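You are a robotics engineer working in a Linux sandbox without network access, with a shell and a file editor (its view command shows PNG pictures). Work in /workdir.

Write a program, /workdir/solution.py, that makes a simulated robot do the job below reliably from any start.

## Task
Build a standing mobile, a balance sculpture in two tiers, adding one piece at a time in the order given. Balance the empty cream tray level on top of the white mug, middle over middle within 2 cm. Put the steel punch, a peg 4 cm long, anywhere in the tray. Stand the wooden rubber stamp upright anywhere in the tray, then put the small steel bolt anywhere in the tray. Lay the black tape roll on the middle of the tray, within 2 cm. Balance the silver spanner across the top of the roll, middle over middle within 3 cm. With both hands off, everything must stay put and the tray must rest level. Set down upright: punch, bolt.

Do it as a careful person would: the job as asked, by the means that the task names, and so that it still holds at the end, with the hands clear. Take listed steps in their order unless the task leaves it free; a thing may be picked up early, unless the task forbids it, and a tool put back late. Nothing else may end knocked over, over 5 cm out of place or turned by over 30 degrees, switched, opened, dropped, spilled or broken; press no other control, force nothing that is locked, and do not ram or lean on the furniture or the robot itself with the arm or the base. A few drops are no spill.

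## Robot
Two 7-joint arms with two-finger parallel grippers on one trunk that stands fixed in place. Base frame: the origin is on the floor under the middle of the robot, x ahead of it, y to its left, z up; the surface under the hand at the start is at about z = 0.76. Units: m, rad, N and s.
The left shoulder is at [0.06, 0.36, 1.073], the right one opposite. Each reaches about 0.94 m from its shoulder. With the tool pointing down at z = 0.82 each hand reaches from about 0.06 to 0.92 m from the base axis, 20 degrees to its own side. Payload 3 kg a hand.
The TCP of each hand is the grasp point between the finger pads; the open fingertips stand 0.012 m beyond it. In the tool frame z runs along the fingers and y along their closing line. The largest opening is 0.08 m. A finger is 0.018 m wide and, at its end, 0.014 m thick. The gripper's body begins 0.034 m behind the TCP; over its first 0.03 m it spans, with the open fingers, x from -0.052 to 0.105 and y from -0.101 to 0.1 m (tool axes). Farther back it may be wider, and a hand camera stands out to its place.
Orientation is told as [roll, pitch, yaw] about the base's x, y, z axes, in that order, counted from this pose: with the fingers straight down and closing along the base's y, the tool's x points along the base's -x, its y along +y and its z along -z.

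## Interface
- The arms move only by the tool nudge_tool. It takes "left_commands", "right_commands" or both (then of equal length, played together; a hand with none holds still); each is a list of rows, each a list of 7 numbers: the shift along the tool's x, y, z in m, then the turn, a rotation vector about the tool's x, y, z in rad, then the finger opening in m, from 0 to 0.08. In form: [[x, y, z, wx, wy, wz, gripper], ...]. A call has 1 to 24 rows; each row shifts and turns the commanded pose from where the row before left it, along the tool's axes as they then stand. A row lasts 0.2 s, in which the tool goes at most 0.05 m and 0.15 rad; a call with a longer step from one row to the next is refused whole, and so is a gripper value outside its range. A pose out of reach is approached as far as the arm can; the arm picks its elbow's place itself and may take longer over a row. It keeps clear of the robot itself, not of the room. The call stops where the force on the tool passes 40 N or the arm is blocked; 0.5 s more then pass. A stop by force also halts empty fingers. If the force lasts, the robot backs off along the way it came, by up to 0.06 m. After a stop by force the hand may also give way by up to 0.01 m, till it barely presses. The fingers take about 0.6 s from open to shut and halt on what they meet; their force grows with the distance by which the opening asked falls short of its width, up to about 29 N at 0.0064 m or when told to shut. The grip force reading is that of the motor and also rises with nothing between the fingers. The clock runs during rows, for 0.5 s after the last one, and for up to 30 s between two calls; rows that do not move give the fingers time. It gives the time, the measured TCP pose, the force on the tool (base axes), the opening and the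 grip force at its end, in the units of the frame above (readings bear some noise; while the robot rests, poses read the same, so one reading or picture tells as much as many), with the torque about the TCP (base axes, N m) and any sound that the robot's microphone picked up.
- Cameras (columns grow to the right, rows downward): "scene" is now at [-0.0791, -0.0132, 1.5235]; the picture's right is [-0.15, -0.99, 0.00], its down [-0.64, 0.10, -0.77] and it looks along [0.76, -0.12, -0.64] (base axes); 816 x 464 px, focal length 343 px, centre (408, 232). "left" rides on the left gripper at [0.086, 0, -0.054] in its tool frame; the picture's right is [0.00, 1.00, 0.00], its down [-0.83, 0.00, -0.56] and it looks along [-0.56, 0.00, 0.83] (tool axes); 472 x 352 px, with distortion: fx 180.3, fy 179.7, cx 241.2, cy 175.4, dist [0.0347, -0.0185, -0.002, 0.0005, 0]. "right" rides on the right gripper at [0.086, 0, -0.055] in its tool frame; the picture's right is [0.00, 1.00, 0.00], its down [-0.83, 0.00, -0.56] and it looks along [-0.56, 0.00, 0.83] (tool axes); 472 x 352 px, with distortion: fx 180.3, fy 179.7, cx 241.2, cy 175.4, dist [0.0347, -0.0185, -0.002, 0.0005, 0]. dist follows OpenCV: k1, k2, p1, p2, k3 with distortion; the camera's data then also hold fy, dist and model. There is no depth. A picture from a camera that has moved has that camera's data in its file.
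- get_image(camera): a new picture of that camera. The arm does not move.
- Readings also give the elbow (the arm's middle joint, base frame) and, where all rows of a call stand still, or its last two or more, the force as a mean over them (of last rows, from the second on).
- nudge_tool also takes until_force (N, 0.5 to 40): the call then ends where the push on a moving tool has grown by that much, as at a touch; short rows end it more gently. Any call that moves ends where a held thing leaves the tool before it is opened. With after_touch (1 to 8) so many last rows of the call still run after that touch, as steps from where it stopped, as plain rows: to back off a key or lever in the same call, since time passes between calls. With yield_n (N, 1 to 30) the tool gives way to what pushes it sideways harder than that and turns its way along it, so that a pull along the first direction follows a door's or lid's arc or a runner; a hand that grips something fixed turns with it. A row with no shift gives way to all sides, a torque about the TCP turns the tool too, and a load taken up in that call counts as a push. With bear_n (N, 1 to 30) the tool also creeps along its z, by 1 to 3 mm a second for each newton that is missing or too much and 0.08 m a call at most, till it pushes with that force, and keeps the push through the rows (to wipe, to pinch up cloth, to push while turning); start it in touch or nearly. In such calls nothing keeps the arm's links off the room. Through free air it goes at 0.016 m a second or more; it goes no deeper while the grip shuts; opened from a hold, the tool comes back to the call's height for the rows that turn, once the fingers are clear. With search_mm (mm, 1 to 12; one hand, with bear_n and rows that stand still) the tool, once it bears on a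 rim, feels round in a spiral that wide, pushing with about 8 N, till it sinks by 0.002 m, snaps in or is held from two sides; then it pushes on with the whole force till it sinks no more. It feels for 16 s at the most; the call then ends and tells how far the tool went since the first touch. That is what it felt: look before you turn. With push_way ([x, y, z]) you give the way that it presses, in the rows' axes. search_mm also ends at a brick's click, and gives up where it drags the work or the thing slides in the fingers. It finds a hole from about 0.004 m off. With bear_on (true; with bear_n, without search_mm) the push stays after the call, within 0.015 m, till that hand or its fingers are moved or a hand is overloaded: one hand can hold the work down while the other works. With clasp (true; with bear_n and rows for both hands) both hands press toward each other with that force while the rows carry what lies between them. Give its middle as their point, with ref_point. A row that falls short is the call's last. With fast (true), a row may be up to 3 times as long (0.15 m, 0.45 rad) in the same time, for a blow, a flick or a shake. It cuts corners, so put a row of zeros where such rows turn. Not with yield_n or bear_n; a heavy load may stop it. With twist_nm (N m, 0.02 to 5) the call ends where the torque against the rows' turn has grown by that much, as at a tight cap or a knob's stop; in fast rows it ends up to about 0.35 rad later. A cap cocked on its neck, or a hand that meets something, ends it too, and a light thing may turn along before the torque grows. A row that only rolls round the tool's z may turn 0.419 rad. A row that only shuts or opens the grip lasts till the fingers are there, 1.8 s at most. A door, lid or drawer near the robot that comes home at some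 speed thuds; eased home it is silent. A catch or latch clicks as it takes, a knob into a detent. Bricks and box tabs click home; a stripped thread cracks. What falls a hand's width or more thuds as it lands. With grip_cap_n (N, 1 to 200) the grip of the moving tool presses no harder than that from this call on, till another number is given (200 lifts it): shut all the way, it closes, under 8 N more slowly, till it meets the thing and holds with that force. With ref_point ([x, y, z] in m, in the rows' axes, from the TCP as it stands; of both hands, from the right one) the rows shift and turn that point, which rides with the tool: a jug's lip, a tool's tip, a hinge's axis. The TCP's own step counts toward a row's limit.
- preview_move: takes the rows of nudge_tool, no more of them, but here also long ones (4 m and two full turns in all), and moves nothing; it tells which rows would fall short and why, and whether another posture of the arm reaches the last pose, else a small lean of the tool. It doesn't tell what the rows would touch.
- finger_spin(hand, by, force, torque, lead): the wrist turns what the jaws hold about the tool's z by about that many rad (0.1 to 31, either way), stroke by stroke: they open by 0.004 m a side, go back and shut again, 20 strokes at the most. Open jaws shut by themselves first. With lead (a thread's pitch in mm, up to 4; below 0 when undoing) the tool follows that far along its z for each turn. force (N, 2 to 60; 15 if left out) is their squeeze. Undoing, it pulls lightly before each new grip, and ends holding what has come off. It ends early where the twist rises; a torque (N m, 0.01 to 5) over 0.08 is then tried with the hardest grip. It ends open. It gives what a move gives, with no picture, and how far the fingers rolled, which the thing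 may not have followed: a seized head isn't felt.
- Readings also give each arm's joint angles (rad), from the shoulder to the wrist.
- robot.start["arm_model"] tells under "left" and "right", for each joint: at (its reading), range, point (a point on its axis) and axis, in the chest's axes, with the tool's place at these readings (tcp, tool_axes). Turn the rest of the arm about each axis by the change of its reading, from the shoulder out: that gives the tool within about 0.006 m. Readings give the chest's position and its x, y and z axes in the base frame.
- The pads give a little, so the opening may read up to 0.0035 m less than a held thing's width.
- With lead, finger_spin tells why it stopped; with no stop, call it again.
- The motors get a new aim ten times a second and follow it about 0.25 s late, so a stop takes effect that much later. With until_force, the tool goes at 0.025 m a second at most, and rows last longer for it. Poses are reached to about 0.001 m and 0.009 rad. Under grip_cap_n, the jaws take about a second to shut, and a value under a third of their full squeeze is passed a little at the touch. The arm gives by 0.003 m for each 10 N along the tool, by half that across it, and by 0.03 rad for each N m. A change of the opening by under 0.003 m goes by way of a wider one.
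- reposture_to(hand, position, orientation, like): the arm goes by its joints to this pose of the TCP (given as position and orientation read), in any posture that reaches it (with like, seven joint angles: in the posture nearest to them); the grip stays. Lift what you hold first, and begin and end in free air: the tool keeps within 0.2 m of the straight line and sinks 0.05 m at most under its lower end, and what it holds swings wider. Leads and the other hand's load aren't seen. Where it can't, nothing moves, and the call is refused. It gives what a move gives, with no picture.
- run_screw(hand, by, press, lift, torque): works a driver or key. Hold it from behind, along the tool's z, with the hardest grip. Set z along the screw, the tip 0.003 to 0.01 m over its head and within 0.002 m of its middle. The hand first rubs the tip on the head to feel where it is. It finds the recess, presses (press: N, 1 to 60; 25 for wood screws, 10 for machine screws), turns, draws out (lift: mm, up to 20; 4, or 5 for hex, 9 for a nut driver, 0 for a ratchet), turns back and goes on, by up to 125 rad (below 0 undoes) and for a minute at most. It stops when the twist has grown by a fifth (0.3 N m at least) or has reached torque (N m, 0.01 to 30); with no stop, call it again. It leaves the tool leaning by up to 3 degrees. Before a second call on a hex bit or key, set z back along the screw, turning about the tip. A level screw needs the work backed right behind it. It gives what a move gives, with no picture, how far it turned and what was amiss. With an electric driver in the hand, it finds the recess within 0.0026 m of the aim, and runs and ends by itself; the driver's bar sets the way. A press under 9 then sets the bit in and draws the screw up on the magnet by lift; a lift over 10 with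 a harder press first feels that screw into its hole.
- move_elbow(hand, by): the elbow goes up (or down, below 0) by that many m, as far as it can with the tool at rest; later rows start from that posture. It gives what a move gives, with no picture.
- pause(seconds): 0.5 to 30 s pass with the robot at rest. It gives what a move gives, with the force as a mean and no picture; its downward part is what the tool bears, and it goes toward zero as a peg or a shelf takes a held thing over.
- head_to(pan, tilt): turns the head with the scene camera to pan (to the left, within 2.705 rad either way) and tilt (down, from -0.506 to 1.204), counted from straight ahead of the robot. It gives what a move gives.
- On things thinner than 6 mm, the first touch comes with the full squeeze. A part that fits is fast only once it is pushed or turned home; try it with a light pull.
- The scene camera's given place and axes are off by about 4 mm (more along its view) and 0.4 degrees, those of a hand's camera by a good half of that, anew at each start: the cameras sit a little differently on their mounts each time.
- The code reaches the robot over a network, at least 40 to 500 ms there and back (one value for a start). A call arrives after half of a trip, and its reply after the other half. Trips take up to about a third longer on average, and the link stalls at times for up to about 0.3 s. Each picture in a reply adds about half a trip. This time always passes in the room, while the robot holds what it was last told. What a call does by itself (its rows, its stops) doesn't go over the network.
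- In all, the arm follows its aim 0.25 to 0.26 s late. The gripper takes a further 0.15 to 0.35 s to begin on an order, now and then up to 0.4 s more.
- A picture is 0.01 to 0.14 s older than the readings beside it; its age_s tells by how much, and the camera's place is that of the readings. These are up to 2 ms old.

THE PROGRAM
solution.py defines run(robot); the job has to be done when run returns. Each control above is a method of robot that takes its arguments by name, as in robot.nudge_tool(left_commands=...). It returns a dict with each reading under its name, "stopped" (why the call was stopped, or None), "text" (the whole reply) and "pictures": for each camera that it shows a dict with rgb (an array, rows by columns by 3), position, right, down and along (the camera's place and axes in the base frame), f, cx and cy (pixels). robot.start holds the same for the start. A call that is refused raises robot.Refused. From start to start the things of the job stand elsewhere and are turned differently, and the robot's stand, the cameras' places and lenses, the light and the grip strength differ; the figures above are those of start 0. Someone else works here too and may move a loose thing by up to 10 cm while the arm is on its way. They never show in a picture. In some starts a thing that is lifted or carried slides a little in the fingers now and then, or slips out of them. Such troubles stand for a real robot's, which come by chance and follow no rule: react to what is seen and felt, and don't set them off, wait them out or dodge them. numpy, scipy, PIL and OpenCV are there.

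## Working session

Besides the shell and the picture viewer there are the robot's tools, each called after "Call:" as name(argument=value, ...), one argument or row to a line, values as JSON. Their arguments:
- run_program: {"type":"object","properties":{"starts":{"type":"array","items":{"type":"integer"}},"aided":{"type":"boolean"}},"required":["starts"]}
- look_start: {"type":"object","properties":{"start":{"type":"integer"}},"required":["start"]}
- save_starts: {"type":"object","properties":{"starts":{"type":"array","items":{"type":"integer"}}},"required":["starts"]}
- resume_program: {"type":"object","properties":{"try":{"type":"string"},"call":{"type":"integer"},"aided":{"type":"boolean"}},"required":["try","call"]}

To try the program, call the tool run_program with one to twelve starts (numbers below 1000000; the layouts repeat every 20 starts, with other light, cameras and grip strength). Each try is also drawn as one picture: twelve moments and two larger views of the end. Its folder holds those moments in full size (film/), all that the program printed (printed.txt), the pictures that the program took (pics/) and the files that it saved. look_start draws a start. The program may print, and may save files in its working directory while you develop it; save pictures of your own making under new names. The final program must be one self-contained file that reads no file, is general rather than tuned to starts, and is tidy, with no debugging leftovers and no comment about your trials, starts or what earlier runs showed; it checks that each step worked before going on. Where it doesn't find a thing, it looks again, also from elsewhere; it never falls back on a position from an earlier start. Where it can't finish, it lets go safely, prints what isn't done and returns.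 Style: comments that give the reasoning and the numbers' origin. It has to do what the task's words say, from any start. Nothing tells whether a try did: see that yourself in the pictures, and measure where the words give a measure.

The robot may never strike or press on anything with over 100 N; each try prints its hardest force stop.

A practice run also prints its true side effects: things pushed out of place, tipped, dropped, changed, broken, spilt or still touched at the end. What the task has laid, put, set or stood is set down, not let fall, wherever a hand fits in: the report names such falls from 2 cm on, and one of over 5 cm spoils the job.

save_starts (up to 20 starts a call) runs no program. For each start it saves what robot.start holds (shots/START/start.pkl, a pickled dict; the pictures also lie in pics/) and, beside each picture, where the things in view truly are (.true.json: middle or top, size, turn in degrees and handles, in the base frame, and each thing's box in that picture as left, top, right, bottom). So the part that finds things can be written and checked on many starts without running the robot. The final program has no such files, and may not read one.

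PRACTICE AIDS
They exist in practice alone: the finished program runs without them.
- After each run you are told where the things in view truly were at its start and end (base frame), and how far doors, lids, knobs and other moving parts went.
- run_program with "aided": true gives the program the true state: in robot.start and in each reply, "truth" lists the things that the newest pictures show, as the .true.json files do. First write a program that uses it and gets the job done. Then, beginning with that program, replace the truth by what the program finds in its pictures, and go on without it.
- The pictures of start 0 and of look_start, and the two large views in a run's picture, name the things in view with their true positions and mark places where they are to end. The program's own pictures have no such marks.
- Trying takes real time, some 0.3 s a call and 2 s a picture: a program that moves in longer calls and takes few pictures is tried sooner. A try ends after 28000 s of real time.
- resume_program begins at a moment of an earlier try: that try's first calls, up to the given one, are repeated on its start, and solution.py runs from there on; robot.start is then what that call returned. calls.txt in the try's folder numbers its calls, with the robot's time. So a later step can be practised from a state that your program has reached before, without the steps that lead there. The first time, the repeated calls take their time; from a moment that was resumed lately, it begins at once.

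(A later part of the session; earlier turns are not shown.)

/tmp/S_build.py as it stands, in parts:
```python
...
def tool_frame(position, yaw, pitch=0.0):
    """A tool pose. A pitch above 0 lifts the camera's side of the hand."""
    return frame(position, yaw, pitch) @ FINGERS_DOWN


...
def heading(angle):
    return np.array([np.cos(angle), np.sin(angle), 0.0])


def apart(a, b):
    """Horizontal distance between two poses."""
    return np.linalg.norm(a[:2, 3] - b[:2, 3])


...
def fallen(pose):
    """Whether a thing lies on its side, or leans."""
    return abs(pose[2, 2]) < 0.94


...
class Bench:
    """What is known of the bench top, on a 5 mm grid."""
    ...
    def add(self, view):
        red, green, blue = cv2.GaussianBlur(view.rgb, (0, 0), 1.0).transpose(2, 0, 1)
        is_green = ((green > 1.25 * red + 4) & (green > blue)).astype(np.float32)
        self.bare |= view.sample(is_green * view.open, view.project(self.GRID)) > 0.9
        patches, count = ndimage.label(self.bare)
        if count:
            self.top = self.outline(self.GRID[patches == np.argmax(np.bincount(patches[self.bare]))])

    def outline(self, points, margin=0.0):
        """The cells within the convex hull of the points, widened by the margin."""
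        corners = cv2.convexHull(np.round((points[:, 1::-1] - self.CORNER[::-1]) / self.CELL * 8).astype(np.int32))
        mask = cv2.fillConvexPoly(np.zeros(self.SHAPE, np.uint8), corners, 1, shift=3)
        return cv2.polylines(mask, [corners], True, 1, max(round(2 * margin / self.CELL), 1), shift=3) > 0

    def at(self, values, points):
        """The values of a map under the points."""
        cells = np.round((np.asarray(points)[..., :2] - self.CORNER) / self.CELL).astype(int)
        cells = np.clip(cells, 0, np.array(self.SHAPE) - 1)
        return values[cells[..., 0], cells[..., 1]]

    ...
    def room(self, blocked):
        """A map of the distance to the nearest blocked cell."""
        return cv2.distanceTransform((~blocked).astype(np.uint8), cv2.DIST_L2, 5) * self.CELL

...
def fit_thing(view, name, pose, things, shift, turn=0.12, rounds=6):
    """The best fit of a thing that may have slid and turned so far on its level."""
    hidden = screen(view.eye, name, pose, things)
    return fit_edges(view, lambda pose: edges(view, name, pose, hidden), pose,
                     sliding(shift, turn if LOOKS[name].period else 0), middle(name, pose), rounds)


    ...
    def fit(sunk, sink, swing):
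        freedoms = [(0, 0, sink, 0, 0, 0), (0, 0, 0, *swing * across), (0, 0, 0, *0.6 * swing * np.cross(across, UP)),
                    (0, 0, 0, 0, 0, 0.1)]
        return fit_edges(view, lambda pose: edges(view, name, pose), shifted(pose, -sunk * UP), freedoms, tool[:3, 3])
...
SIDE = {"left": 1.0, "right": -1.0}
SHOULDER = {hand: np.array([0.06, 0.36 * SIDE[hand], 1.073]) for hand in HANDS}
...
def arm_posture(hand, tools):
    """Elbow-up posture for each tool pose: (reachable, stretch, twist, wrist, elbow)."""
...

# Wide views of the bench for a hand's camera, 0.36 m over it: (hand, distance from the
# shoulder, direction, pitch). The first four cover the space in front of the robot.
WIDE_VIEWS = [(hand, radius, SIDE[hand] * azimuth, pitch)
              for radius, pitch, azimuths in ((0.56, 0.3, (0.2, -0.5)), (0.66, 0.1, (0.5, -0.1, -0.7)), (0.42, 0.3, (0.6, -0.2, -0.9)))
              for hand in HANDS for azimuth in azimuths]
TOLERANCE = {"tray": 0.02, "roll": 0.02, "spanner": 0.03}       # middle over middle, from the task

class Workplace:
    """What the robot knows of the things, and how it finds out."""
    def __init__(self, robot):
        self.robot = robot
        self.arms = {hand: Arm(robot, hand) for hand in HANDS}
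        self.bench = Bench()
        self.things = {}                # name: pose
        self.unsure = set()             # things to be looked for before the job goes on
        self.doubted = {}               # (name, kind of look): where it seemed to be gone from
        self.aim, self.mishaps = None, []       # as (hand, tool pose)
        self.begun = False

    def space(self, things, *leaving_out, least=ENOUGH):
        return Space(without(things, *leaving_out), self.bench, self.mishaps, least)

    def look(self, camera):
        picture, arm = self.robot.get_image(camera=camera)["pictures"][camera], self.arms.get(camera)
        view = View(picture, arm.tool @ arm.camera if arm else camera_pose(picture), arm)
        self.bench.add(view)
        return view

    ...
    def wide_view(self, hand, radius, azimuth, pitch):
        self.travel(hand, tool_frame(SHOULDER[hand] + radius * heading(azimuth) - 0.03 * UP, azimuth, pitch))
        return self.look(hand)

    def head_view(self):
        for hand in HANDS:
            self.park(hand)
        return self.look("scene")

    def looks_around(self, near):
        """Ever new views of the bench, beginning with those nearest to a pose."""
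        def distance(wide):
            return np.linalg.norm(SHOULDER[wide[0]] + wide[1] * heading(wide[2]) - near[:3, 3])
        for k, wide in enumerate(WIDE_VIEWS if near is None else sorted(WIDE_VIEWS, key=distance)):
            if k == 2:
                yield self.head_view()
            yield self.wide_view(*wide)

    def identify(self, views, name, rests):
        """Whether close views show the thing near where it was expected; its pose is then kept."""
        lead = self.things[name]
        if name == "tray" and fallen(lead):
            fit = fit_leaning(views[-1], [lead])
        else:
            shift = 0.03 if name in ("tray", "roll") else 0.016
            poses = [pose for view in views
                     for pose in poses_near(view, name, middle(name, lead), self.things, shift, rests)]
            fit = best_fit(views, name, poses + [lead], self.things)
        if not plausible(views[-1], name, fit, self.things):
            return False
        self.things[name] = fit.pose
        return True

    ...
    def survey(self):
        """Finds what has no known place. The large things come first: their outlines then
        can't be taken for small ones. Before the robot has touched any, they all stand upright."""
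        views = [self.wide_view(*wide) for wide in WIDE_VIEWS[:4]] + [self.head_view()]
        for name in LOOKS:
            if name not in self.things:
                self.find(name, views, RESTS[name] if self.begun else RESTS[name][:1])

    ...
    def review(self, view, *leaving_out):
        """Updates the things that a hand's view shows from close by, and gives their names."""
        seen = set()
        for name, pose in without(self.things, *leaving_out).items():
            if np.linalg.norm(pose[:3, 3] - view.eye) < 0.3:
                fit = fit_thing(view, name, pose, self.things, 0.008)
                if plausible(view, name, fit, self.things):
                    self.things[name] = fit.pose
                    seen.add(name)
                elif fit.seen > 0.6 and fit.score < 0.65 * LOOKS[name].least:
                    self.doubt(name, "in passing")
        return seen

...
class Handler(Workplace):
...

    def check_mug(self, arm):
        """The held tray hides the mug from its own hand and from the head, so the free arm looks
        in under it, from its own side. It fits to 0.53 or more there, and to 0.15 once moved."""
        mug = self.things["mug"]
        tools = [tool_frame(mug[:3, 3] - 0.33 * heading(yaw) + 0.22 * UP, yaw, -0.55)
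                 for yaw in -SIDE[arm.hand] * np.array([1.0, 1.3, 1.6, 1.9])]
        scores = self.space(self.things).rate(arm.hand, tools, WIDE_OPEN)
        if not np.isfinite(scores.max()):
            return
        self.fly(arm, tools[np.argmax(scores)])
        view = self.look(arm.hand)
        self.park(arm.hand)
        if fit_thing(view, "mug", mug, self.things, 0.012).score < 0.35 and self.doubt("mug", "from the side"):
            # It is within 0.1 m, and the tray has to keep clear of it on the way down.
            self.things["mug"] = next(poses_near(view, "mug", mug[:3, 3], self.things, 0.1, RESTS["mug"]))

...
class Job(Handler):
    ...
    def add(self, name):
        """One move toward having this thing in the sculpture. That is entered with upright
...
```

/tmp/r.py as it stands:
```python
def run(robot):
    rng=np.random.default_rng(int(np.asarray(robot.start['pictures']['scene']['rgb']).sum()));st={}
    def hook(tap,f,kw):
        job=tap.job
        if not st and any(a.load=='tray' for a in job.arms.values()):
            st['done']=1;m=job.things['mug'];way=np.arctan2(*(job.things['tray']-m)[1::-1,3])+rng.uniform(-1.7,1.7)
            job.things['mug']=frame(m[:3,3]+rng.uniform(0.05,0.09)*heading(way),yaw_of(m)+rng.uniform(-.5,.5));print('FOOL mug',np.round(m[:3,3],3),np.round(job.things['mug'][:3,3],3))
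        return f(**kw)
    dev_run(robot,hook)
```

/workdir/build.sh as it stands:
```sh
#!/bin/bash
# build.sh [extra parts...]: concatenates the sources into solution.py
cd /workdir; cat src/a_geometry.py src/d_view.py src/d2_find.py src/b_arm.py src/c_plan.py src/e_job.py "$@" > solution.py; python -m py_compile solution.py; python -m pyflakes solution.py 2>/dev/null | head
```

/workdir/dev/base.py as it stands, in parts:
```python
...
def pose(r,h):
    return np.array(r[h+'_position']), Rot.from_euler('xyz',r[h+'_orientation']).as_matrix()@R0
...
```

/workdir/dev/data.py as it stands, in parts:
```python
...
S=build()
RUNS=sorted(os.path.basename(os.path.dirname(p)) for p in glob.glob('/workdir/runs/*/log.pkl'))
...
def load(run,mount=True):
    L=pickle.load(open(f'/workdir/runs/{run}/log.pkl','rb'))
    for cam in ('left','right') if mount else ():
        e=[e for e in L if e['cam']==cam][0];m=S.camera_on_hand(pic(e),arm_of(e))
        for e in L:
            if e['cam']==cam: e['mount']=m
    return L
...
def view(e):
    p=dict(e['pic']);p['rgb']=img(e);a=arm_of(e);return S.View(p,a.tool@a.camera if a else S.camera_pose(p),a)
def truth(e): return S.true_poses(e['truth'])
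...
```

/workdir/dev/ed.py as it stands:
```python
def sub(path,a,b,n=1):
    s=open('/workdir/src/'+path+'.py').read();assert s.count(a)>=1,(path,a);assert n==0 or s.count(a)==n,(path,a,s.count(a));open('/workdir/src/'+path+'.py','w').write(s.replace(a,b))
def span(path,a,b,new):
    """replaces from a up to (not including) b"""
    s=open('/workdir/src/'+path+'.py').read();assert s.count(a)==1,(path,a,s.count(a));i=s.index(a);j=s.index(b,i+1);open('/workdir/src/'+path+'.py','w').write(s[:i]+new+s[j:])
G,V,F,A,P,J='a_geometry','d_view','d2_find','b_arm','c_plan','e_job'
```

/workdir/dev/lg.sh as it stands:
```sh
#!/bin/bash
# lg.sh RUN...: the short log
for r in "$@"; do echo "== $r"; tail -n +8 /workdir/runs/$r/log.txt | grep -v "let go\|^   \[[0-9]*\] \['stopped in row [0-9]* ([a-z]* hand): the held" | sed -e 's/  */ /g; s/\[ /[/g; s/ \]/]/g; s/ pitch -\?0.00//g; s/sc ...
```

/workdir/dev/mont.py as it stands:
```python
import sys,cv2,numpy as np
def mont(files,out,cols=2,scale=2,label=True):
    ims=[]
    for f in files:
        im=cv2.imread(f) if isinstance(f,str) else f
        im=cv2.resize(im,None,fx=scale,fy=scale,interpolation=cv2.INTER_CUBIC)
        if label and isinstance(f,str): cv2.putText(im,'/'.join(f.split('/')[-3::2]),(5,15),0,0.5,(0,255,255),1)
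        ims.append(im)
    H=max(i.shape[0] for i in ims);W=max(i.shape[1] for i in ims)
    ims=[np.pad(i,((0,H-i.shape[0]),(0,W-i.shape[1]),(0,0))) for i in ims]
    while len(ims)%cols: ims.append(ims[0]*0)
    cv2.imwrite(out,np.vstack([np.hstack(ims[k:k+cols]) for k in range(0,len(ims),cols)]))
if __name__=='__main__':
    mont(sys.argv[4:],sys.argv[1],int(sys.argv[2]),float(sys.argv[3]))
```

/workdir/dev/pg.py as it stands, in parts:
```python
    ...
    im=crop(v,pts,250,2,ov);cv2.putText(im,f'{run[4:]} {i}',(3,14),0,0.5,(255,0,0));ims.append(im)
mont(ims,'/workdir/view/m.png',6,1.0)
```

```bash
cd /workdir/dev; export OMP_NUM_THREADS=1; python - <<'E'
from ed import *
span(J,'# Wide views of the bench','TOLERANCE =','''# Wide views of the bench for a hand's camera, 0.36 m over it: (hand, distance from the
# shoulder, direction, pitch). Those at the first distance cover the ground between them.
WIDE_VIEWS = [(hand, radius, SIDE[hand] * (first + 0.7 * k), pitch)
              for radius, first, pitch in ((0.56, -0.5, 0.3), (0.66, -0.8, 0.1), (0.42, -0.9, 0.3))
              for hand in HANDS for k in range(4)]
''')
span(J,'    def looks_around(','    def identify(','''    def wide_views(self):
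        """The wide views that have bench in their middle, as the robot may stand aslant to it."""
        to_bench = self.bench.room(self.bench.bare)
        return [(hand, radius, azimuth, pitch) for hand, radius, azimuth, pitch in WIDE_VIEWS
                if self.bench.at(to_bench, SHOULDER[hand] + (radius + 0.05) * heading(azimuth)) < 0.08]

    def looks_around(self, near):
        """Ever new views of the bench, beginning with those nearest to a pose."""
        def distance(wide):
            return 0 if near is None else np.linalg.norm(SHOULDER[wide[0]] + wide[1] * heading(wide[2]) - near[:3, 3])
        for k, wide in enumerate(sorted(self.wide_views()[::-1], key=distance)):
            if k == 2:
                yield self.head_view()
            yield self.wide_view(*wide)

''')
sub(J,'''        views = [self.wide_view(*wide) for wide in WIDE_VIEWS[:4]] + [self.head_view()]
''','''        views = [self.head_view()]
        views += [self.wide_view(*wide) for wide in self.wide_views() if wide[1] == WIDE_VIEWS[0][1]]
''')
sub(J,'''        self.begun = False

''','''        self.begun = False
        self.look("scene")      # where the parked arms are going to hide the bench

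''')
sub(J,'''        fit = fit_thing(view, name, pose, self.things, 0.008)
        clear = fit.score > light''','''        fit = fit_thing(view, name, pose, self.things, 0.002 if name == "tray" and fallen(pose) else 0.008)
        clear = fit.score > light''')
from data import *
import glob
seen=set()
for run in RUNS[::-1]:
    lay=int(run.split('start')[1])%20
    if lay in seen: continue
    seen.add(lay);L=load(run);b=S.Bench();b.add(view(L[0]))
    hv=[e for e in L[3:] if e['cam']=='scene']
    if hv: b.add(view(hv[0]))
    class J: bench=b
    print(lay,[(h[0],r,round(a,1)) for h,r,a,p in S.Workplace.wide_views(J) if r==0.56],len(S.Workplace.wide_views(J)))
t=np.array([S.tool_frame(S.SHOULDER[h]+r*S.heading(a)-0.03*S.UP,a,p) for h,r,a,p in S.WIDE_VIEWS if h=='right']);print(S.arm_posture('right',t)[:2])
E
```

```text
16 [('r', 0.56, 0.5), ('r', 0.56, -0.2), ('r', 0.56, -1.6)] 10
11 [('l', 0.56, -0.5), ('l', 0.56, 0.2), ('l', 0.56, 0.9), ('r', 0.56, 0.5), ('r', 0.56, -0.2), ('r', 0.56, -0.9)] 16
8 [('l', 0.56, -0.5), ('l', 0.56, 0.2), ('l', 0.56, 0.9), ('r', 0.56, 0.5), ('r', 0.56, -0.2), ('r', 0.56, -0.9)] 16
4 [('l', 0.56, -0.5), ('l', 0.56, 0.2), ('l', 0.56, 0.9), ('r', 0.56, 0.5), ('r', 0.56, -0.2), ('r', 0.56, -0.9)] 18
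9 [('l', 0.56, -0.5), ('l', 0.56, 0.2), ('l', 0.56, 0.9), ('r', 0.56, 0.5), ('r', 0.56, -0.2), ('r', 0.56, -0.9)] 16
6 [('l', 0.56, -0.5), ('l', 0.56, 0.2), ('l', 0.56, 0.9), ('r', 0.56, 0.5), ('r', 0.56, -0.2), ('r', 0.56, -0.9)] 16
5 [('l', 0.56, -0.5), ('l', 0.56, 0.2), ('l', 0.56, 0.9), ('r', 0.56, 0.5), ('r', 0.56, -0.2), ('r', 0.56, -0.9)] 16
3 [('l', 0.56, -0.5), ('l', 0.56, 0.2), ('r', 0.56, 0.5), ('r', 0.56, -0.2), ('r', 0.56, -0.9)] 17
2 [('l', 0.56, -0.5), ('l', 0.56, 0.2), ('l', 0.56, 0.9), ('r', 0.56, 0.5), ('r', 0.56, -0.2), ('r', 0.56, -0.9)] 16
7 [('l', 0.56, -0.5), ('l', 0.56, 0.2), ('l', 0.56, 0.9), ('r', 0.56, 0.5), ('r', 0.56, -0.2), ('r', 0.56, -0.9)] 16
19 [('l', 0.56, -0.5), ('l', 0.56, 0.2), ('l', 0.56, 0.9), ('r', 0.56, 0.5), ('r', 0.56, -0.2), ('r', 0.56, -0.9)] 16
18 [('l', 0.56, -0.5), ('l', 0.56, 0.2), ('l', 0.56, 0.9), ('r', 0.56, 0.5), ('r', 0.56, -0.2), ('r', 0.56, -0.9)] 16
17 [('l', 0.56, -0.5), ('l', 0.56, 0.2), ('l', 0.56, 0.9), ('r', 0.56, 0.5), ('r', 0.56, -0.2), ('r', 0.56, -0.9)] 18
0 [('l', 0.56, -0.5), ('l', 0.56, 0.2), ('l', 0.56, 0.9), ('r', 0.56, 0.5), ('r', 0.56, -0.2), ('r', 0.56, -0.9)] 16
15 [('l', 0.56, -0.5), ('l', 0.56, 0.2), ('l', 0.56, 0.9), ('r', 0.56, 0.5), ('r', 0.56, -0.9)] 15
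14 [('l', 0.56, -0.5), ('l', 0.56, 0.2), ('l', 0.56, 0.9), ('r', 0.56, 0.5), ('r', 0.56, -0.2), ('r', 0.56, -0.9)] 16
13 [('l', 0.56, -0.5), ('l', 0.56, 0.2), ('l', 0.56, 0.9), ('r', 0.56, 0.5), ('r', 0.56, -0.2), ('r', 0.56, -0.9)] 16
12 [('l', 0.56, -0.5), ('l', 0.56, 0.2), ('l', 0.56, 0.9), ('r', 0.56, 0.5), ('r', 0.56, -0.2), ('r', 0.56, -0.9)] 16
10 [('l', 0.56, -0.5), ('l', 0.56, 0.2), ('l', 0.56, 0.9), ('r', 0.56, 0.5), ('r', 0.56, -0.2), ('r', 0.56, -0.9)] 16
1 [('l', 0.56, -0.5), ('l', 0.56, 0.2), ('l', 0.56, 0.9), ('r', 0.56, 0.5), ('r', 0.56, -0.2), ('r', 0.56, -0.9)] 16
(array([ True,  True,  True,  True,  True,  True,  True,  True,  True,
        True,  True,  True]), array([0.57098408, 0.57098408, 0.57098408, 0.57098408, 0.62121391,
       0.62121391, 0.62121391, 0.62121391, 0.44185287, 0.44185287,
       0.44185287, 0.44185287]))
```

```bash
cd /workdir/dev; export OMP_NUM_THREADS=1; python - <<'E'
from ed import *
sub(V,'''        patches, count = ndimage.label(self.bare)
        if count:
            self.top = self.outline(self.GRID[patches == np.argmax(np.bincount(patches[self.bare]))])
''','''        patches, count = ndimage.label(self.bare)
        if count:       # an arm may cut the bench in two in a picture; small patches are something else
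            areas = np.bincount(patches[self.bare])
            self.top = self.outline(self.GRID[areas[patches] > 0.2 * areas.max()])
''')
sub(J,'''        to_bench = self.bench.room(self.bench.bare)
''','''        from_edge = self.bench.room(~self.bench.top)
''')
sub(J,'''self.bench.at(to_bench, SHOULDER[hand] + (radius + 0.05) * heading(azimuth)) < 0.08]''','''self.bench.at(from_edge, SHOULDER[hand] + (radius + 0.05) * heading(azimuth)) > 0.06]''')
from data import *
seen=set();ims=[]
for run in RUNS[::-1]:
    st=int(run.split('start')[1])
    if st in seen: continue
    seen.add(st);L=load(run);b=S.Bench();b.add(view(L[0]))
    hv=[e for e in L[3:] if e['cam']=='scene']
    if hv: b.add(view(hv[0]))
    class J: bench=b
    w=S.Workplace.wide_views(J);print(st,' '.join('%s%.1f'%(h[0],a) for h,r,a,p in w if r==0.56),len(w),end=' | ')
    top0=b.top.copy()
    for e in L[3:]:
        if e['cam']=='scene' or 'check_mug' in e['tag'] or 'wide' in e['tag']: b.add(view(e))
    im=np.dstack([top0*120,b.bare*200,b.top*120]).astype(np.uint8)[::-1,::-1].copy();cv2.putText(im,str(st),(5,270),0,1,(255,255,255));ims.append(im)
mont(ims,'/workdir/view/m.png',6,0.5)
E
```

```text
56 r-0.2 r-0.9 r-1.6 8 | 51 l-0.5 l0.2 r0.5 r-0.2 12 | 48 l-0.5 l0.2 r0.5 r-0.2 12 | 44 l-0.5 l0.2 r0.5 r-0.2 14 | 9 l-0.5 l0.2 r0.5 r-0.2 12 | 6 l-0.5 l0.2 r0.5 r-0.2 12 | 4 l-0.5 l0.2 r0.5 r-0.2 14 | 11 l-0.5 l0.2 r0.5 r-0.2 12 | 5 l-0.5 l0.2 r0.5 r-0.2 12 | 3 l-0.5 l0.2 r0.5 r-0.2 r-0.9 15 | 2 l-0.5 l0.2 r0.5 r-0.2 12 | 27 l-0.5 l0.2 r0.5 r-0.2 12 | 24 l-0.5 l0.2 r0.5 r-0.2 r-0.9 15 | 23 l-0.5 l0.2 r0.5 r-0.2 14 | 19 l-0.5 l0.2 r0.5 r-0.2 12 | 18 l-0.5 l0.2 r0.5 r-0.2 12 | 17 l-0.5 l0.2 r0.5 r-0.2 14 | 0 l-0.5 l0.2 r0.5 r-0.2 12 | 35 l-0.5 l0.2 r0.5 r-0.2 12 | 34 l-0.5 l0.2 r0.5 r-0.2 12 | 33 l-0.5 l0.2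 r0.5 r-0.2 12 | 32 l-0.5 l0.2 r0.5 r-0.2 10 | 31 l-0.5 l0.2 r0.5 r-0.2 12 | 29 l-0.5 l0.2 r0.5 r-0.2 12 | 26 l-0.5 l0.2 r0.5 r-0.2 12 | 25 l-0.5 l0.2 r0.5 r-0.2 12 | 22 l-0.5 l0.2 r0.5 r-0.2 12 | 8 l-0.5 l0.2 r0.5 r-0.2 12 | 7 l-0.5 l0.2 r0.5 r-0.2 12 | 16 r-0.2 r-0.9 r-1.6 9 | 10 l-0.5 l0.2 r0.5 r-0.2 10 | 1 l-0.5 l0.2 r0.5 r-0.2 8 | 
```

View /workdir/view/m.png

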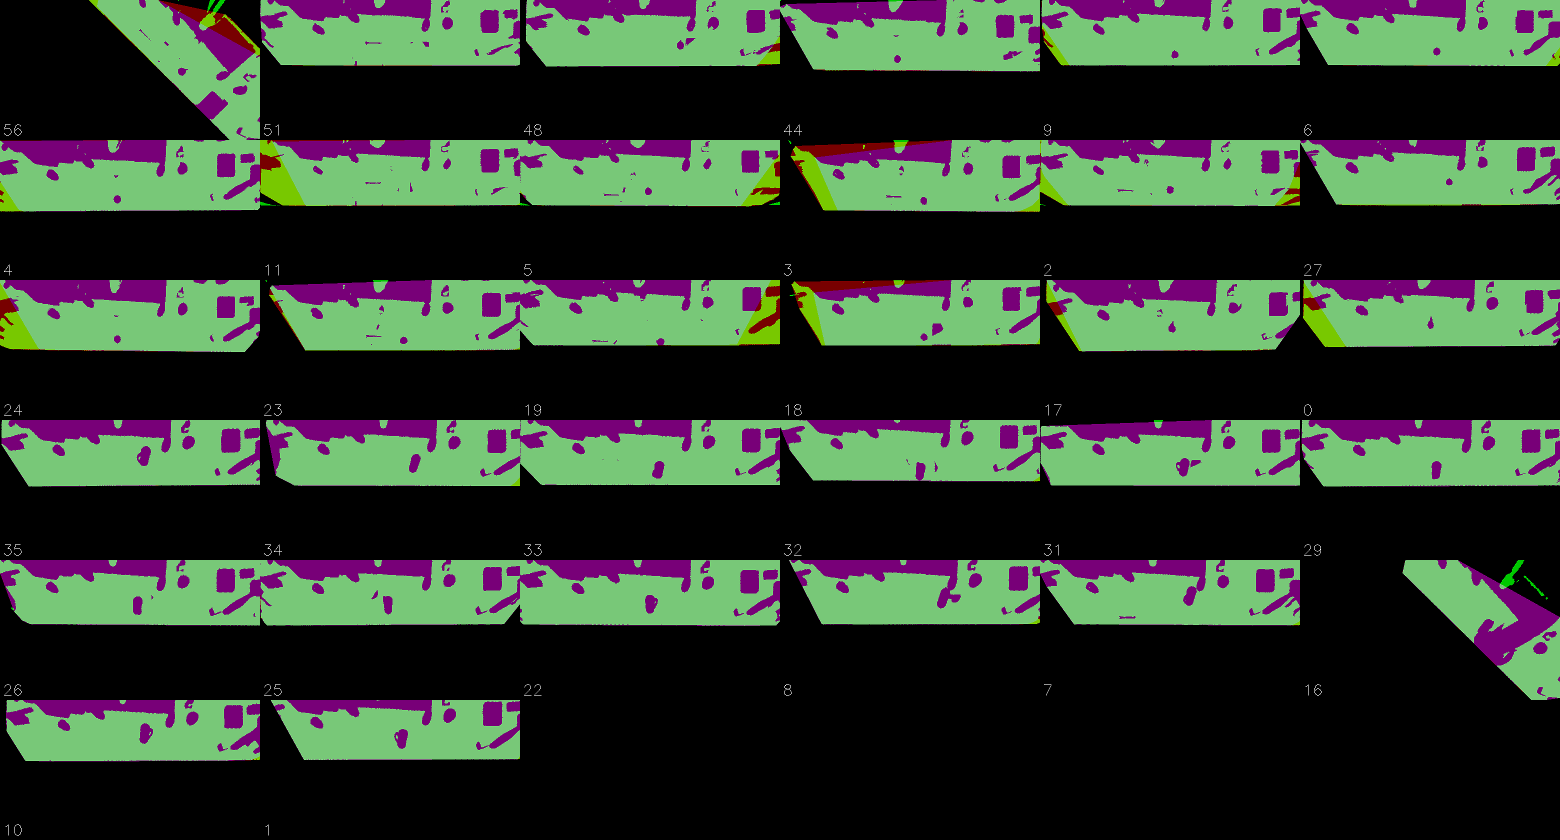

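```bash
cd /workdir; ./build.sh src/x_aided.py /tmp/r.py; cp /tmp/r.py dev/r_fool.py
```

```text
(no output)
```

Call:
run_program(
  starts=[51,56,76,41],
  aided=true,
)

```text
start 51: the program ran to its end; ended at 685 s after 291 calls; force stops 0; side effects: none; picture: runs/015_start51/film.png
truly, at the start (base frame, m): sample tray middle [0.559, -0.3, 0.772], turned 90.0 degrees; mug middle [0.576, -0.109, 0.807], turned 77.0 degrees; spare punch middle [0.52, 0.372, 0.78], turned 20.0 degrees; sample tray top [0.559, -0.3, 0.764], turned 90.0 degrees; rubber stamp middle [0.465, 0.336, 0.795], turned -6.0 degrees; cover bolt middle [0.447, 0.073, 0.773], turned -69.0 degrees; duct tape middle [0.795, -0.012, 0.784], turned -4.0 degrees; spanner middle [0.665, 0.165, 0.764], turned 90.0 degrees; mouse shell middle [0.84, -0.361, 0.774], turned -17.0 degrees; button insert middle [0.946, -0.303, 0.798], turned 172.0 degrees; mouse shell middle [0.909, 0.358, 0.782], turned 62.0 degrees; button insert middle [0.948, -0.288, 0.773], turned -106.0 degrees; button insert middle [0.956, -0.254, 0.78], turned 133.0 degrees; button insert middle [0.958, -0.324, 0.787], turned -24.0 degrees
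truly, at the end (base frame, m): sample tray middle [0.572, -0.126, 0.867], turned -156.0 degrees; spare punch middle [0.538, -0.053, 0.879], turned 111.0 degrees; rubber stamp middle [0.606, -0.203, 0.894], turned 25.0 degrees; cover bolt middle [0.497, -0.095, 0.872], turned -144.0 degrees; duct tape middle [0.573, -0.125, 0.883], turned -94.0 degrees; spanner middle [0.572, -0.125, 0.909], turned 25.0 degrees; sponge middle [0.58, -0.9, 0.776]; degreaser spray trigger middle [0.586, -1.06, 0.94], turned to -0.0 degrees (shut 0.0, open 20.0)
truly, parts that move: tally counter key slides from 0 (shut) to 7 (open) mm: -0 at the start, -0 to -0 on the way, -0 at the end; tally counter zeroing knob turns from 0 (shut) to 36000 (open) degrees: 0 at the start, 0 to 0 on the way, 0 at the end; degreaser spray trigger turns from 0 (shut) to 20 (open) degrees: -0 at the start, -0 to -0 on the way, -0 at the end
LEFT [] cpu 107 troubles 0

start 56: the program ran to its end; ended at 575 s after 258 calls; force stops 1, the hardest at 40 N; side effects: none; picture: runs/015_start56/film.png
truly, at the start (base frame, m): sample tray middle [0.046, -0.807, 0.772], turned 45.0 degrees; mug middle [0.389, -0.533, 0.807], turned -64.0 degrees; spare punch middle [0.48, -0.291, 0.78], turned -116.0 degrees; sample tray top [0.046, -0.807, 0.764], turned 45.0 degrees; rubber stamp middle [0.656, -0.365, 0.795], turned 46.0 degrees; cover bolt middle [0.513, -0.499, 0.773], turned -74.0 degrees; duct tape middle [0.673, -0.646, 0.786], turned 41.0 degrees; spanner middle [0.742, -0.153, 0.764], turned 45.0 degrees; counting dish middle [0.191, -1.054, 0.781], turned 45.0 degrees; mouse shell middle [0.339, -0.92, 0.774], turned -62.0 degrees
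truly, at the end (base frame, m): sample tray middle [0.389, -0.519, 0.867], turned 154.0 degrees; mug middle [0.393, -0.535, 0.807], turned -74.0 degrees; spare punch middle [0.355, -0.591, 0.879], turned 174.0 degrees; sample tray top [0.389, -0.519, 0.859], turned 154.0 degrees; rubber stamp middle [0.424, -0.449, 0.894], turned -26.0 degrees; cover bolt middle [0.415, -0.597, 0.872], turned 88.0 degrees; duct tape middle [0.391, -0.52, 0.883], turned 117.0 degrees; spanner middle [0.401, -0.492, 0.909], turned -18.0 degrees; mouse shell middle [0.339, -0.92, 0.774], turned -62.0 degrees; button insert middle [0.454, -0.954, 0.798], turned 127.0 degrees; button insert middle [0.496, -0.926, 0.78], turned 88.0 degrees; button insert middle [0.466, -0.945, 0.773], turned -151.0 degrees; button insert middle [0.448, -0.977, 0.787], turned -69.0 degrees; button insert middle [0.512, -0.903, 0.768], turned -47.0 degrees; button insert middle [0.496, -0.932, 0.775], turned 11.0 degrees; button insert middle [0.478, -0.974, 0.793], turned 56.0 degrees
truly, parts that move: tally counter key slides from 0 (shut) to 7 (open) mm: -0 at the start, -0 to -0 on the way, -0 at the end
Stuck: the spanner can't be moved from where it is.
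LEFT ['spanner'] cpu 84 troubles 3

start 76: the program ran to its end; ended at 622 s after 330 calls; force stops 0; side effects: none; picture: runs/015_start76/film.png
truly, at the start (base frame, m): sample tray middle [0.046, -0.807, 0.772], turned 45.0 degrees; mug middle [0.389, -0.533, 0.807], turned -64.0 degrees; spare punch middle [0.48, -0.291, 0.78], turned -116.0 degrees; sample tray top [0.046, -0.807, 0.764], turned 45.0 degrees; rubber stamp middle [0.656, -0.365, 0.795], turned 46.0 degrees; cover bolt middle [0.513, -0.499, 0.773], turned -74.0 degrees; duct tape middle [0.673, -0.646, 0.786], turned 41.0 degrees; spanner middle [0.742, -0.153, 0.764], turned 45.0 degrees; counting dish middle [0.191, -1.054, 0.781], turned 45.0 degrees; mouse shell middle [0.339, -0.92, 0.774], turned -62.0 degrees
truly, at the end (base frame, m): sample tray middle [0.382, -0.514, 0.867], turned 154.0 degrees; mug middle [0.389, -0.532, 0.807], turned -64.0 degrees; spare punch middle [0.414, -0.442, 0.879], turned -127.0 degrees; sample tray top [0.382, -0.514, 0.859], turned 154.0 degrees; rubber stamp middle [0.344, -0.59, 0.894], turned -26.0 degrees; cover bolt middle [0.456, -0.485, 0.872], turned -96.0 degrees; duct tape middle [0.383, -0.512, 0.883], turned -5.0 degrees; spanner middle [0.383, -0.512, 0.909], turned -25.0 degrees; mouse shell middle [0.339, -0.92, 0.774], turned -62.0 degrees; button insert middle [0.454, -0.954, 0.798], turned 127.0 degrees; button insert middle [0.452, -0.96, 0.792], turned 116.0 degrees; button insert middle [0.496, -0.926, 0.78], turned 88.0 degrees; button insert middle [0.466, -0.945, 0.773], turned -151.0 degrees; button insert middle [0.448, -0.977, 0.787], turned -69.0 degrees; button insert middle [0.512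, -0.903, 0.768], turned -47.0 degrees; button insert middle [0.496, -0.932, 0.775], turned 11.0 degrees
truly, parts that move: tally counter key slides from 0 (shut) to 7 (open) mm: -0 at the start, -0 to -0 on the way, -0 at the end; press ram slides from 0 (shut) to 31 (open) mm: 0 at the start, 0 to 0 on the way, 0 at the end
LEFT [] cpu 91 troubles 3

start 41: the program ran to its end; ended at 562 s after 274 calls; force stops 0; side effects: none; picture: runs/015_start41/film.png
truly, at the start (base frame, m): sample tray middle [0.573, -0.336, 0.772], turned 90.0 degrees; mug middle [0.644, -0.097, 0.807], turned 68.0 degrees; spare punch middle [0.63, 0.27, 0.78], turned 92.0 degrees; sample tray top [0.573, -0.336, 0.764], turned 90.0 degrees; rubber stamp middle [0.58, 0.318, 0.795], turned 179.0 degrees; cover bolt middle [0.714, 0.076, 0.773], turned 6.0 degrees; duct tape middle [0.787, 0.186, 0.784], turned -173.0 degrees; spanner middle [0.66, 0.458, 0.764], turned 90.0 degrees; mouse shell middle [0.89, -0.361, 0.774], turned -17.0 degrees; button insert middle [0.996, -0.303, 0.798], turned 172.0 degrees; button insert middle [1.006, -0.254, 0.78], turned 133.0 degrees; button insert middle [1.001, -0.226, 0.768], turned -2.0 degrees; button insert middle [0.998, -0.288, 0.773], turned -106.0 degrees
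truly, at the end (base frame, m): sample tray middle [0.636, -0.112, 0.867], turned 23.0 degrees; mug middle [0.644, -0.097, 0.807], turned 68.0 degrees; spare punch middle [0.603, -0.039, 0.879], turned 32.0 degrees; rubber stamp middle [0.668, -0.189, 0.894], turned -158.0 degrees; cover bolt middle [0.562, -0.078, 0.872], turned -122.0 degrees; duct tape middle [0.638, -0.112, 0.883], turned 157.0 degrees; spanner middle [0.637, -0.112, 0.909], turned 24.0 degrees
LEFT [] cpu 92 troubles 2
```

```bash
cd /workdir; sed -i 's/tail -n +8/grep -v "^\\[[0-9]\\{1,2\\}\\] find .* tt 0$"/' dev/lg.sh; W=200 dev/lg.sh 015_start56 015_start76; W=150 dev/lg.sh 015_start41 015_start51 | grep -v "take\|set_down"
```

```text
== 015_start56
[13] find tray pics 8-8 at [0.046 -0.808 0.76] tilt 0 | err [0 -1 0] tt 0
[15] find mug pics 9-9 at [0.381 -0.517 0.76] tilt 0 | err [0 -1 0] tt 0
[17] find roll pics 10-10 at [0.673 -0.647 0.76] tilt 0 | err [0 -1 -2] tt 2
[19] find stamp pics 11-11 at [0.656 -0.367 0.76] tilt 0 | err [0 -2 0] tt 0
[21] find spanner pics 12-12 at [0.743 -0.154 0.76] tilt 0 | err [1 -1 0] tt 1
[23] find punch pics 13-13 at [0.481 -0.291 0.76] tilt 0 | err [1 0 0] tt 0
[25] find bolt pics 14-14 at [0.513 -0.499 0.76] tilt 0 | err [0 0 0] tt 0
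[25] take bolt right 0.023 pick [0.513 -0.499 0.781] yaw 165 pitch -0.30 -> [0.63 -0.49 0.781] yaw -60 pitch -0.30
[47] set_down bolt pics 20-20 at [0.629 -0.491 0.76] tilt 0 | err [0 -1 0] tt 0
[49] take tray right 0.034 pick [-0.019 -0.874 0.779] yaw -45 -> [0.448 -0.555 0.874] yaw 63
FOOL mug [0.365 -0.514 0.76] [0.301 -0.485 0.76]
 [66] ['stopped in row 18 (right hand): the force on the tool passed its limit']
! the right hand was stopped in row 18 (right hand): the force on the tool passed its limit at 40 N (the readings are from after the stop); the commanded pose is now the measured one.
 [66] pic 25 hand at [0.382 -0.549 0.871]
[66] put_down tray
[76] set_down tray pics 28-28 at [0.211 -0.73 0.76] tilt 0 | err [0 0 0] tt 0 unsure {'mug'}
[80] find mug pics 29-30 at [0.388 -0.519 0.76] tilt 0 | err [0 -2 0] tt 0
[82] take tray right 0.034 pick [0.145 -0.796 0.779] yaw -45 -> [0.471 -0.56 0.874] yaw 64
[108] set_down tray pics 38-38 at [0.39 -0.519 0.855] tilt 0 | err [1 0 0] tt 0
[108] take punch right 0.017 pick [0.481 -0.291 0.788] yaw 135 -> [0.356 -0.591 0.887] yaw 60
! the punch slipped out of the hand.
 [119] pic 41 hand at [0.479 -0.29 0.816]
[126] find punch pics 42-43 at [0.482 -0.29 0.76] tilt 0 | err [1 1 0] tt 0
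[126] take punch right 0.017 pick [0.482 -0.29 0.788] yaw 135 -> [0.356 -0.591 0.887] yaw 60
[151] set_down punch pics 50-50 at [0.355 -0.59 0.859] tilt 0 | err [0 1 0] tt 0
[151] take stamp right 0.030 pick [0.656 -0.367 0.815] yaw 136 -> [0.425 -0.445 0.914] yaw 64
[176] set_down stamp pics 57-57 at [0.425 -0.447 0.859] tilt 0 | err [1 2 0] tt 0
[176] take bolt right 0.023 pick [0.628 -0.491 0.781] yaw -45 -> [0.415 -0.598 0.88] yaw -15
[203] set_down bolt pics 64-64 at [0.415 -0.598 0.859] tilt 0 | err [0 -1 0] tt 0
[203] take roll right 0.021 pick [0.651 -0.691 0.794] yaw -30 -> [0.423 -0.553 0.893] yaw 45
[224] set_down roll pics 70-70 at [0.391 -0.52 0.859] tilt 0 | err [0 0 0] tt 0
[224] take spanner right 0.010 pick [0.742 -0.148 0.773] yaw 45 -> [0.391 -0.52 0.917] yaw -26
! the spanner slipped out of the hand.
 [241] pic 75 hand at [0.395 -0.496 0.947]
[243] find tray pics 76-76 at [0.389 -0.52 0.855] tilt 0 | err [0 -1 0] tt 0
[245] find roll pics 77-77 at [0.391 -0.52 0.859] tilt 0 | err [0 0 0] tt 0
[247] find stamp pics 78-78 at [0.424 -0.45 0.859] tilt 0 | err [0 -1 0] tt 0
[249] find spanner pics 79-79 at [0.403 -0.494 0.904] tilt 0 | err [2 -2 -1] tt 2
[253] find punch pics 80-81 at [0.354 -0.591 0.859] tilt 0 | err [-1 0 0] tt 0
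[257] find bolt pics 82-83 at [0.415 -0.597 0.859] tilt 0 | err [0 0 0] tt 0
Stuck: the spanner can't be moved from where it is.
LEFT ['spanner'] cpu 84
== 015_start76
[13] find tray pics 8-8 at [0.046 -0.806 0.76] tilt 0 | err [0 1 0] tt 0
[15] find mug pics 9-9 at [0.381 -0.517 0.76] tilt 0 | err [0 -1 0] tt 0
[17] find roll pics 10-10 at [0.673 -0.647 0.76] tilt 0 | err [0 -1 -2] tt 2
[19] find stamp pics 11-11 at [0.656 -0.365 0.76] tilt 0 | err [0 0 0] tt 0
[22] find spanner pics 12-12 at [0.743 -0.153 0.76] tilt 0 | err [1 0 0] tt 1
[24] find punch pics 13-13 at [0.481 -0.291 0.76] tilt 0 | err [1 0 0] tt 0
[26] find bolt pics 14-14 at [0.513 -0.499 0.76] tilt 0 | err [0 0 0] tt 0
[26] take bolt right 0.025 pick [0.513 -0.499 0.781] yaw 165 -> [0.63 -0.49 0.781] yaw -60
! the bolt slipped out of the hand.
 [41] pic 18 hand at [0.596 -0.509 0.801]
[49] find bolt pics 19-21 at [0.561 -0.507 0.76] tilt 0 | err [0 -1 0] tt 0
[49] take bolt right 0.031 pick [0.561 -0.507 0.781] yaw -60 -> [0.63 -0.49 0.781] yaw -60
[73] set_down bolt pics 27-27 at [0.63 -0.49 0.76] tilt 0 | err [0 0 0] tt 0
[75] take tray right 0.034 pick [-0.019 -0.872 0.779] yaw -45 -> [0.464 -0.558 0.874] yaw 64
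FOOL mug [0.381 -0.517 0.76] [0.313 -0.573 0.76]
! what should carry the tray isn't as it was.
 [99] pic 34 hand at [0.383 -0.634 0.859]
[99] put_down tray
[113] set_down tray pics 37-37 at [0.216 -0.737 0.76] tilt 0 | err [-1 0 0] tt 0 unsure {'mug', 'tray'}
[115] find tray pics 38-38 at [0.216 -0.737 0.76] tilt 0 | err [-1 0 0] tt 0
[117] find mug pics 39-39 at [0.381 -0.516 0.76] tilt 0 | err [0 -1 0] tt 0
[119] take tray right 0.034 pick [0.151 -0.803 0.779] yaw -45 -> [0.465 -0.557 0.874] yaw 64
[148] set_down tray pics 47-47 at [0.382 -0.514 0.855] tilt 0 | err [0 0 0] tt 0
[148] take punch right 0.015 pick [0.48 -0.289 0.788] yaw 135 -> [0.417 -0.442 0.887] yaw 60
! the punch slipped out of the hand.
 [163] pic 51 hand at [0.458 -0.362 0.916]
[172] find punch pics 52-54 at [0.471 -0.328 0.76] tilt 0 | err [0 0 0] tt 0
[172] take punch right 0.015 pick [0.471 -0.328 0.788] yaw 45 pitch 0.65 -> [0.51 -0.31 0.788] yaw -0 pitch 0.65
[200] set_down punch pics 60-60 at [0.51 -0.311 0.76] tilt 0 | err [-1 0 0] tt 0
[200] take punch right 0.016 pick [0.51 -0.311 0.788] yaw 15 -> [0.417 -0.442 0.887] yaw 60
[228] set_down punch pics 67-67 at [0.415 -0.442 0.859] tilt 0 | err [0 0 0] tt 0
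[228] take stamp right 0.028 pick [0.657 -0.365 0.815] yaw 135 -> [0.345 -0.587 0.914] yaw 64
[254] set_down stamp pics 74-74 at [0.344 -0.591 0.859] tilt 0 | err [0 -1 0] tt 0
[254] take bolt right 0.023 pick [0.628 -0.491 0.781] yaw -45 -> [0.458 -0.485 0.88] yaw -30
[281] set_down bolt pics 81-81 at [0.456 -0.485 0.859] tilt 0 | err [0 0 0] tt 0
[281] take roll right 0.022 pick [0.707 -0.613 0.794] yaw -45 -> [0.429 -0.513 0.893] yaw -90
[301] set_down roll pics 87-87 at [0.383 -0.512 0.859] tilt 0 | err [0 0 0] tt 0
[301] take spanner right 0.008 pick [0.743 -0.153 0.773] yaw 44 -> [0.383 -0.512 0.917] yaw -26
[328] set_down spanner pics 94-94 at [0.383 -0.512 0.904] tilt 0 | err [0 0 -1] tt 1
LEFT [] cpu 91
== 015_start41
[15] find tray pics 9-9 at [0.573 -0.336 0.76] tilt 0 | err [0 0 0] tt 0
[17] find mug pics 10-10 at [0.637 -0.114 0.76] tilt 0 | err [0 1 0] tt 0
[20] find roll pics 11-11 at [0.787 0.187 0.76] tilt 0 | err [0 1 0] tt 0
[22] find stamp pics 12-12 at [0.58 0.319 0.76] tilt 0 | err [0 1 0] tt 0
[24] find spanner pics 13-13 at [0.661 0.459 0.76] tilt 0 | err [1 1 0] tt 1
[26] find punch pics 14-14 at [0.63 0.271 0.76] tilt 0 | err [0 1 0] tt 0
[28] find bolt pics 15-15 at [0.714 0.076 0.76] tilt 0 | err [0 0 0] tt 0
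! the bolt slipped out of the hand.
 [41] pic 19 hand at [0.6 0.14 0.805]
[48] find bolt pics 20-21 at [0.612 0.135 0.76] tilt 0 | err [0 0 0] tt 0
FOOL mug [0.637 -0.114 0.76] [0.576 -0.125 0.76]
! the tray slipped out of the hand.
 [64] pic 26 hand at [0.57 -0.428 0.861]
[67] find tray pics 27-27 at [0.573 -0.345 0.76] tilt 0 | err [0 0 0] tt 0
[74] find mug pics 29-30 at [0.637 -0.114 0.76] tilt 0 | err [0 1 0] tt 0
LEFT [] cpu 92
== 015_start51
[15] find tray pics 9-9 at [0.559 -0.3 0.76] tilt 0 | err [0 0 0] tt 0
[17] find mug pics 10-10 at [0.572 -0.127 0.76] tilt 0 | err [0 1 0] tt 0
[19] find roll pics 11-11 at [0.795 -0.011 0.76] tilt 0 | err [0 1 0] tt 0
[23] find stamp pics 12-12 at [0.465 0.337 0.76] tilt 0 | err [0 1 0] tt 0
[25] find spanner pics 13-13 at [0.665 0.166 0.76] tilt 0 | err [0 1 0] tt 1
[27] find punch pics 14-14 at [0.52 0.372 0.76] tilt 0 | err [0 0 0] tt 0
[29] find bolt pics 15-15 at [0.447 0.074 0.76] tilt 0 | err [0 1 0] tt 0
FOOL mug [0.572 -0.127 0.76] [0.581 -0.18 0.76]
[60] find tray pics 24-25 at [0.596 -0.203 0.761] tilt 39 | err [-1 1 1] tt 39
[79] find tray pics 32-32 at [0.63 -0.463 0.76] tilt 0 | err [0 0 0] tt 0
[83] find mug pics 33-34 at [0.572 -0.127 0.76] tilt 0 | err [0 1 0] tt 0
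[85] find roll pics 35-35 at [0.795 -0.011 0.76] tilt 0 | err [0 1 0] tt 0
[89] find stamp pics 36-36 at [0.465 0.337 0.76] tilt 0 | err [0 1 0] tt 0
[91] find spanner pics 37-37 at [0.665 0.166 0.76] tilt 0 | err [0 1 0] tt 1
[97] find punch pics 38-39 at [0.52 0.372 0.76] tilt 0 | err [0 0 0] tt 0
[105] find bolt pics 40-42 at [0.447 0.073 0.76] tilt 0 | err [0 0 0] tt 0
LEFT [] cpu 107
```

```bash
cd /workdir/dev; export OMP_NUM_THREADS=1; python - <<'E'
from data import *
np.set_printoptions(precision=3,suppress=True,linewidth=150)
for run in RUNS:
    if run<'009': continue
    L=load(run,False)
    for i,e in enumerate(L):
        if 'check_mug' in e['tag']:
            r=L[i-1]['read'];h=L[i-1]['cam'];T=truth(L[i-1]).get('tray')
            print(run,i,h,np.array(r[h+'_position']),'force',r[h+'_ft_force'],'tray',T and (T[0][2,3].round(3),T[1]))
print()
# drift of believed poses of things on the bench or at rest
for run in RUNS:
    if run<'013': continue
    L=load(run,False);worst={}
    for i,e in enumerate(L[:-1]):
        T=truth(e)
        if not e['tag'].startswith(('sight','check_hold','set_down')): continue
        for n,p in L[i+1]['things'].items():
            if n in T and n in e['things'] and T[n][1]<5 and not np.allclose(p,e['things'][n]) and S.apart(p,e['things'][n])<0.02 and (':'+n) not in e['tag'] and abs(p[2,3]-e['things'][n][2,3])<1e-4:
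                d=S.apart(p,T[n][0])
                if d>0.005 and d<0.03: print(run,i,e['tag'],n,'err %.0f was %.0f'%(d*1000,S.apart(e['things'][n],T[n][0])*1000))
E
```

```text
009_start0 27 right [ 0.569 -0.055  0.865] force [-4.1, -3.3, 16.7] tray (np.float64(0.862), 9)
010_start17 33 right [0.691 0.03  0.867] force [2.8, -2.2, 8.8] tray (np.float64(0.86), 7)
010_start18 27 right [ 0.608 -0.105  0.868] force [2.4, -2.4, 12.3] tray (np.float64(0.86), 6)
010_start19 27 right [ 0.559 -0.064  0.865] force [6.7, -1.6, 15.5] tray (np.float64(0.86), 8)
010_start23 31 right [ 0.575 -0.097  0.873] force [2.3, -2.0, 7.3] tray (np.float64(0.858), 5)
010_start24 39 right [0.423 0.169 0.894] force [0.6, -0.7, -1.6] tray (np.float64(0.876), 0)
010_start27 21 right [ 0.58  -0.22   0.866] force [-3.9, -4.1, 11.4] tray (np.float64(0.86), 8)
012_start2 30 right [ 0.523 -0.054  0.865] force [-3.3, -7.9, 16.6] tray (np.float64(0.862), 10)
012_start3 27 right [ 0.578 -0.098  0.865] force [5.4, -2.9, 15.8] tray (np.float64(0.862), 9)
012_start3 133 right [ 0.575 -0.099  0.873] force [0.4, -1.3, 7.2] tray (np.float64(0.856), 1)
012_start4 55 right [0.424 0.17  0.865] force [-4.9, -2.0, 14.7] tray (np.float64(0.864), 11)
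012_start5 21 right [0.503 0.068 0.864] force [-5.1, -3.7, 15.6] tray (np.float64(0.864), 12)
013_start11 27 right [ 0.66  -0.088  0.87 ] force [1.3, -5.7, 15.7] tray (np.float64(0.856), 4)
013_start4 65 right [0.424 0.171 0.867] force [-3.7, -2.4, 11.9] tray (np.float64(0.86), 7)
013_start6 55 right [ 0.665 -0.025  0.868] force [3.2, -2.9, 14.7] tray (np.float64(0.858), 6)
013_start9 47 right [ 0.473 -0.106  0.864] force [-1.9, -5.7, 15.7] tray (np.float64(0.862), 11)
014_start44 34 right [0.629 0.044 0.863] force [0.5, -1.6, 5.1] tray (np.float64(0.854), 6)
014_start44 45 right [0.592 0.082 0.865] force [1.8, -5.2, 12.0] tray (np.float64(0.86), 9)
014_start48 21 right [ 0.654 -0.343  0.894] force [0.3, -0.4, -1.1] tray (np.float64(0.876), 11)
014_start48 33 right [ 0.545 -0.314  0.892] force [-0.4, -0.7, -0.7] tray (np.float64(0.872), 0)
014_start51 35 right [ 0.729 -0.143  0.872] force [0.7, -4.6, 15.9] tray (np.float64(0.858), 4)
015_start41 37 right [ 0.553 -0.148  0.865] force [-2.7, -2.1, 15.1] tray (np.float64(0.862), 9)
015_start51 22 right [ 0.671 -0.15   0.863] force [2.1, -2.5, 11.4] tray (np.float64(0.858), 11)
015_start51 49 right [ 0.66  -0.088  0.863] force [4.1, -1.4, 11.9] tray (np.float64(0.862), 11)
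015_start56 37 right [ 0.474 -0.56   0.865] force [0.2, -4.8, 16.2] tray (np.float64(0.862), 9)
015_start76 34 right [ 0.383 -0.633  0.859] force [-3.2, -3.0, 5.6] tray (np.float64(0.842), 16)
015_start76 46 right [ 0.466 -0.556  0.894] force [-0.5, -0.8, -1.5] tray (np.float64(0.874), 1)

013_start4 17 sight:punch take stamp err 8 was 4
013_start4 25 sight:punch take stamp err 5 was 0
013_start4 26 sight:punch take stamp err 11 was 5
013_start4 104 sight:bolt take stamp err 5 was 4
013_start4 125 set_down:spanner add bolt err 7 was 2
013_start6 64 sight:stamp take spanner err 5 was 0
013_start6 65 sight:stamp take spanner err 11 was 5
013_start6 66 sight:stamp take spanner err 11 was 11
013_start9 20 set_down:stamp transfer spanner err 12 was 4
013_start9 49 sight:punch take spanner err 12 was 12
013_start9 128 sight:bolt take stamp err 6 was 4
013_start9 133 sight:bolt take stamp err 5 was 4
013_start9 148 check_hold carry stamp err 8 was 2
013_start9 162 sight:bolt take stamp err 6 was 5
013_start9 184 check_hold carry stamp err 6 was 2
014_start44 21 set_down:punch transfer spanner err 8 was 2
014_start44 47 sight:punch take spanner err 7 was 8
014_start44 48 sight:punch take spanner err 7 was 7
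014_start48 80 set_down:spanner add bolt err 7 was 2
014_start51 24 sight:roll take spanner err 11 was 1
015_start51 52 sight:punch take stamp err 10 was 3
015_start56 15 sight:bolt take mug err 6 was 1
015_start56 16 sight:bolt take mug err 16 was 6
```

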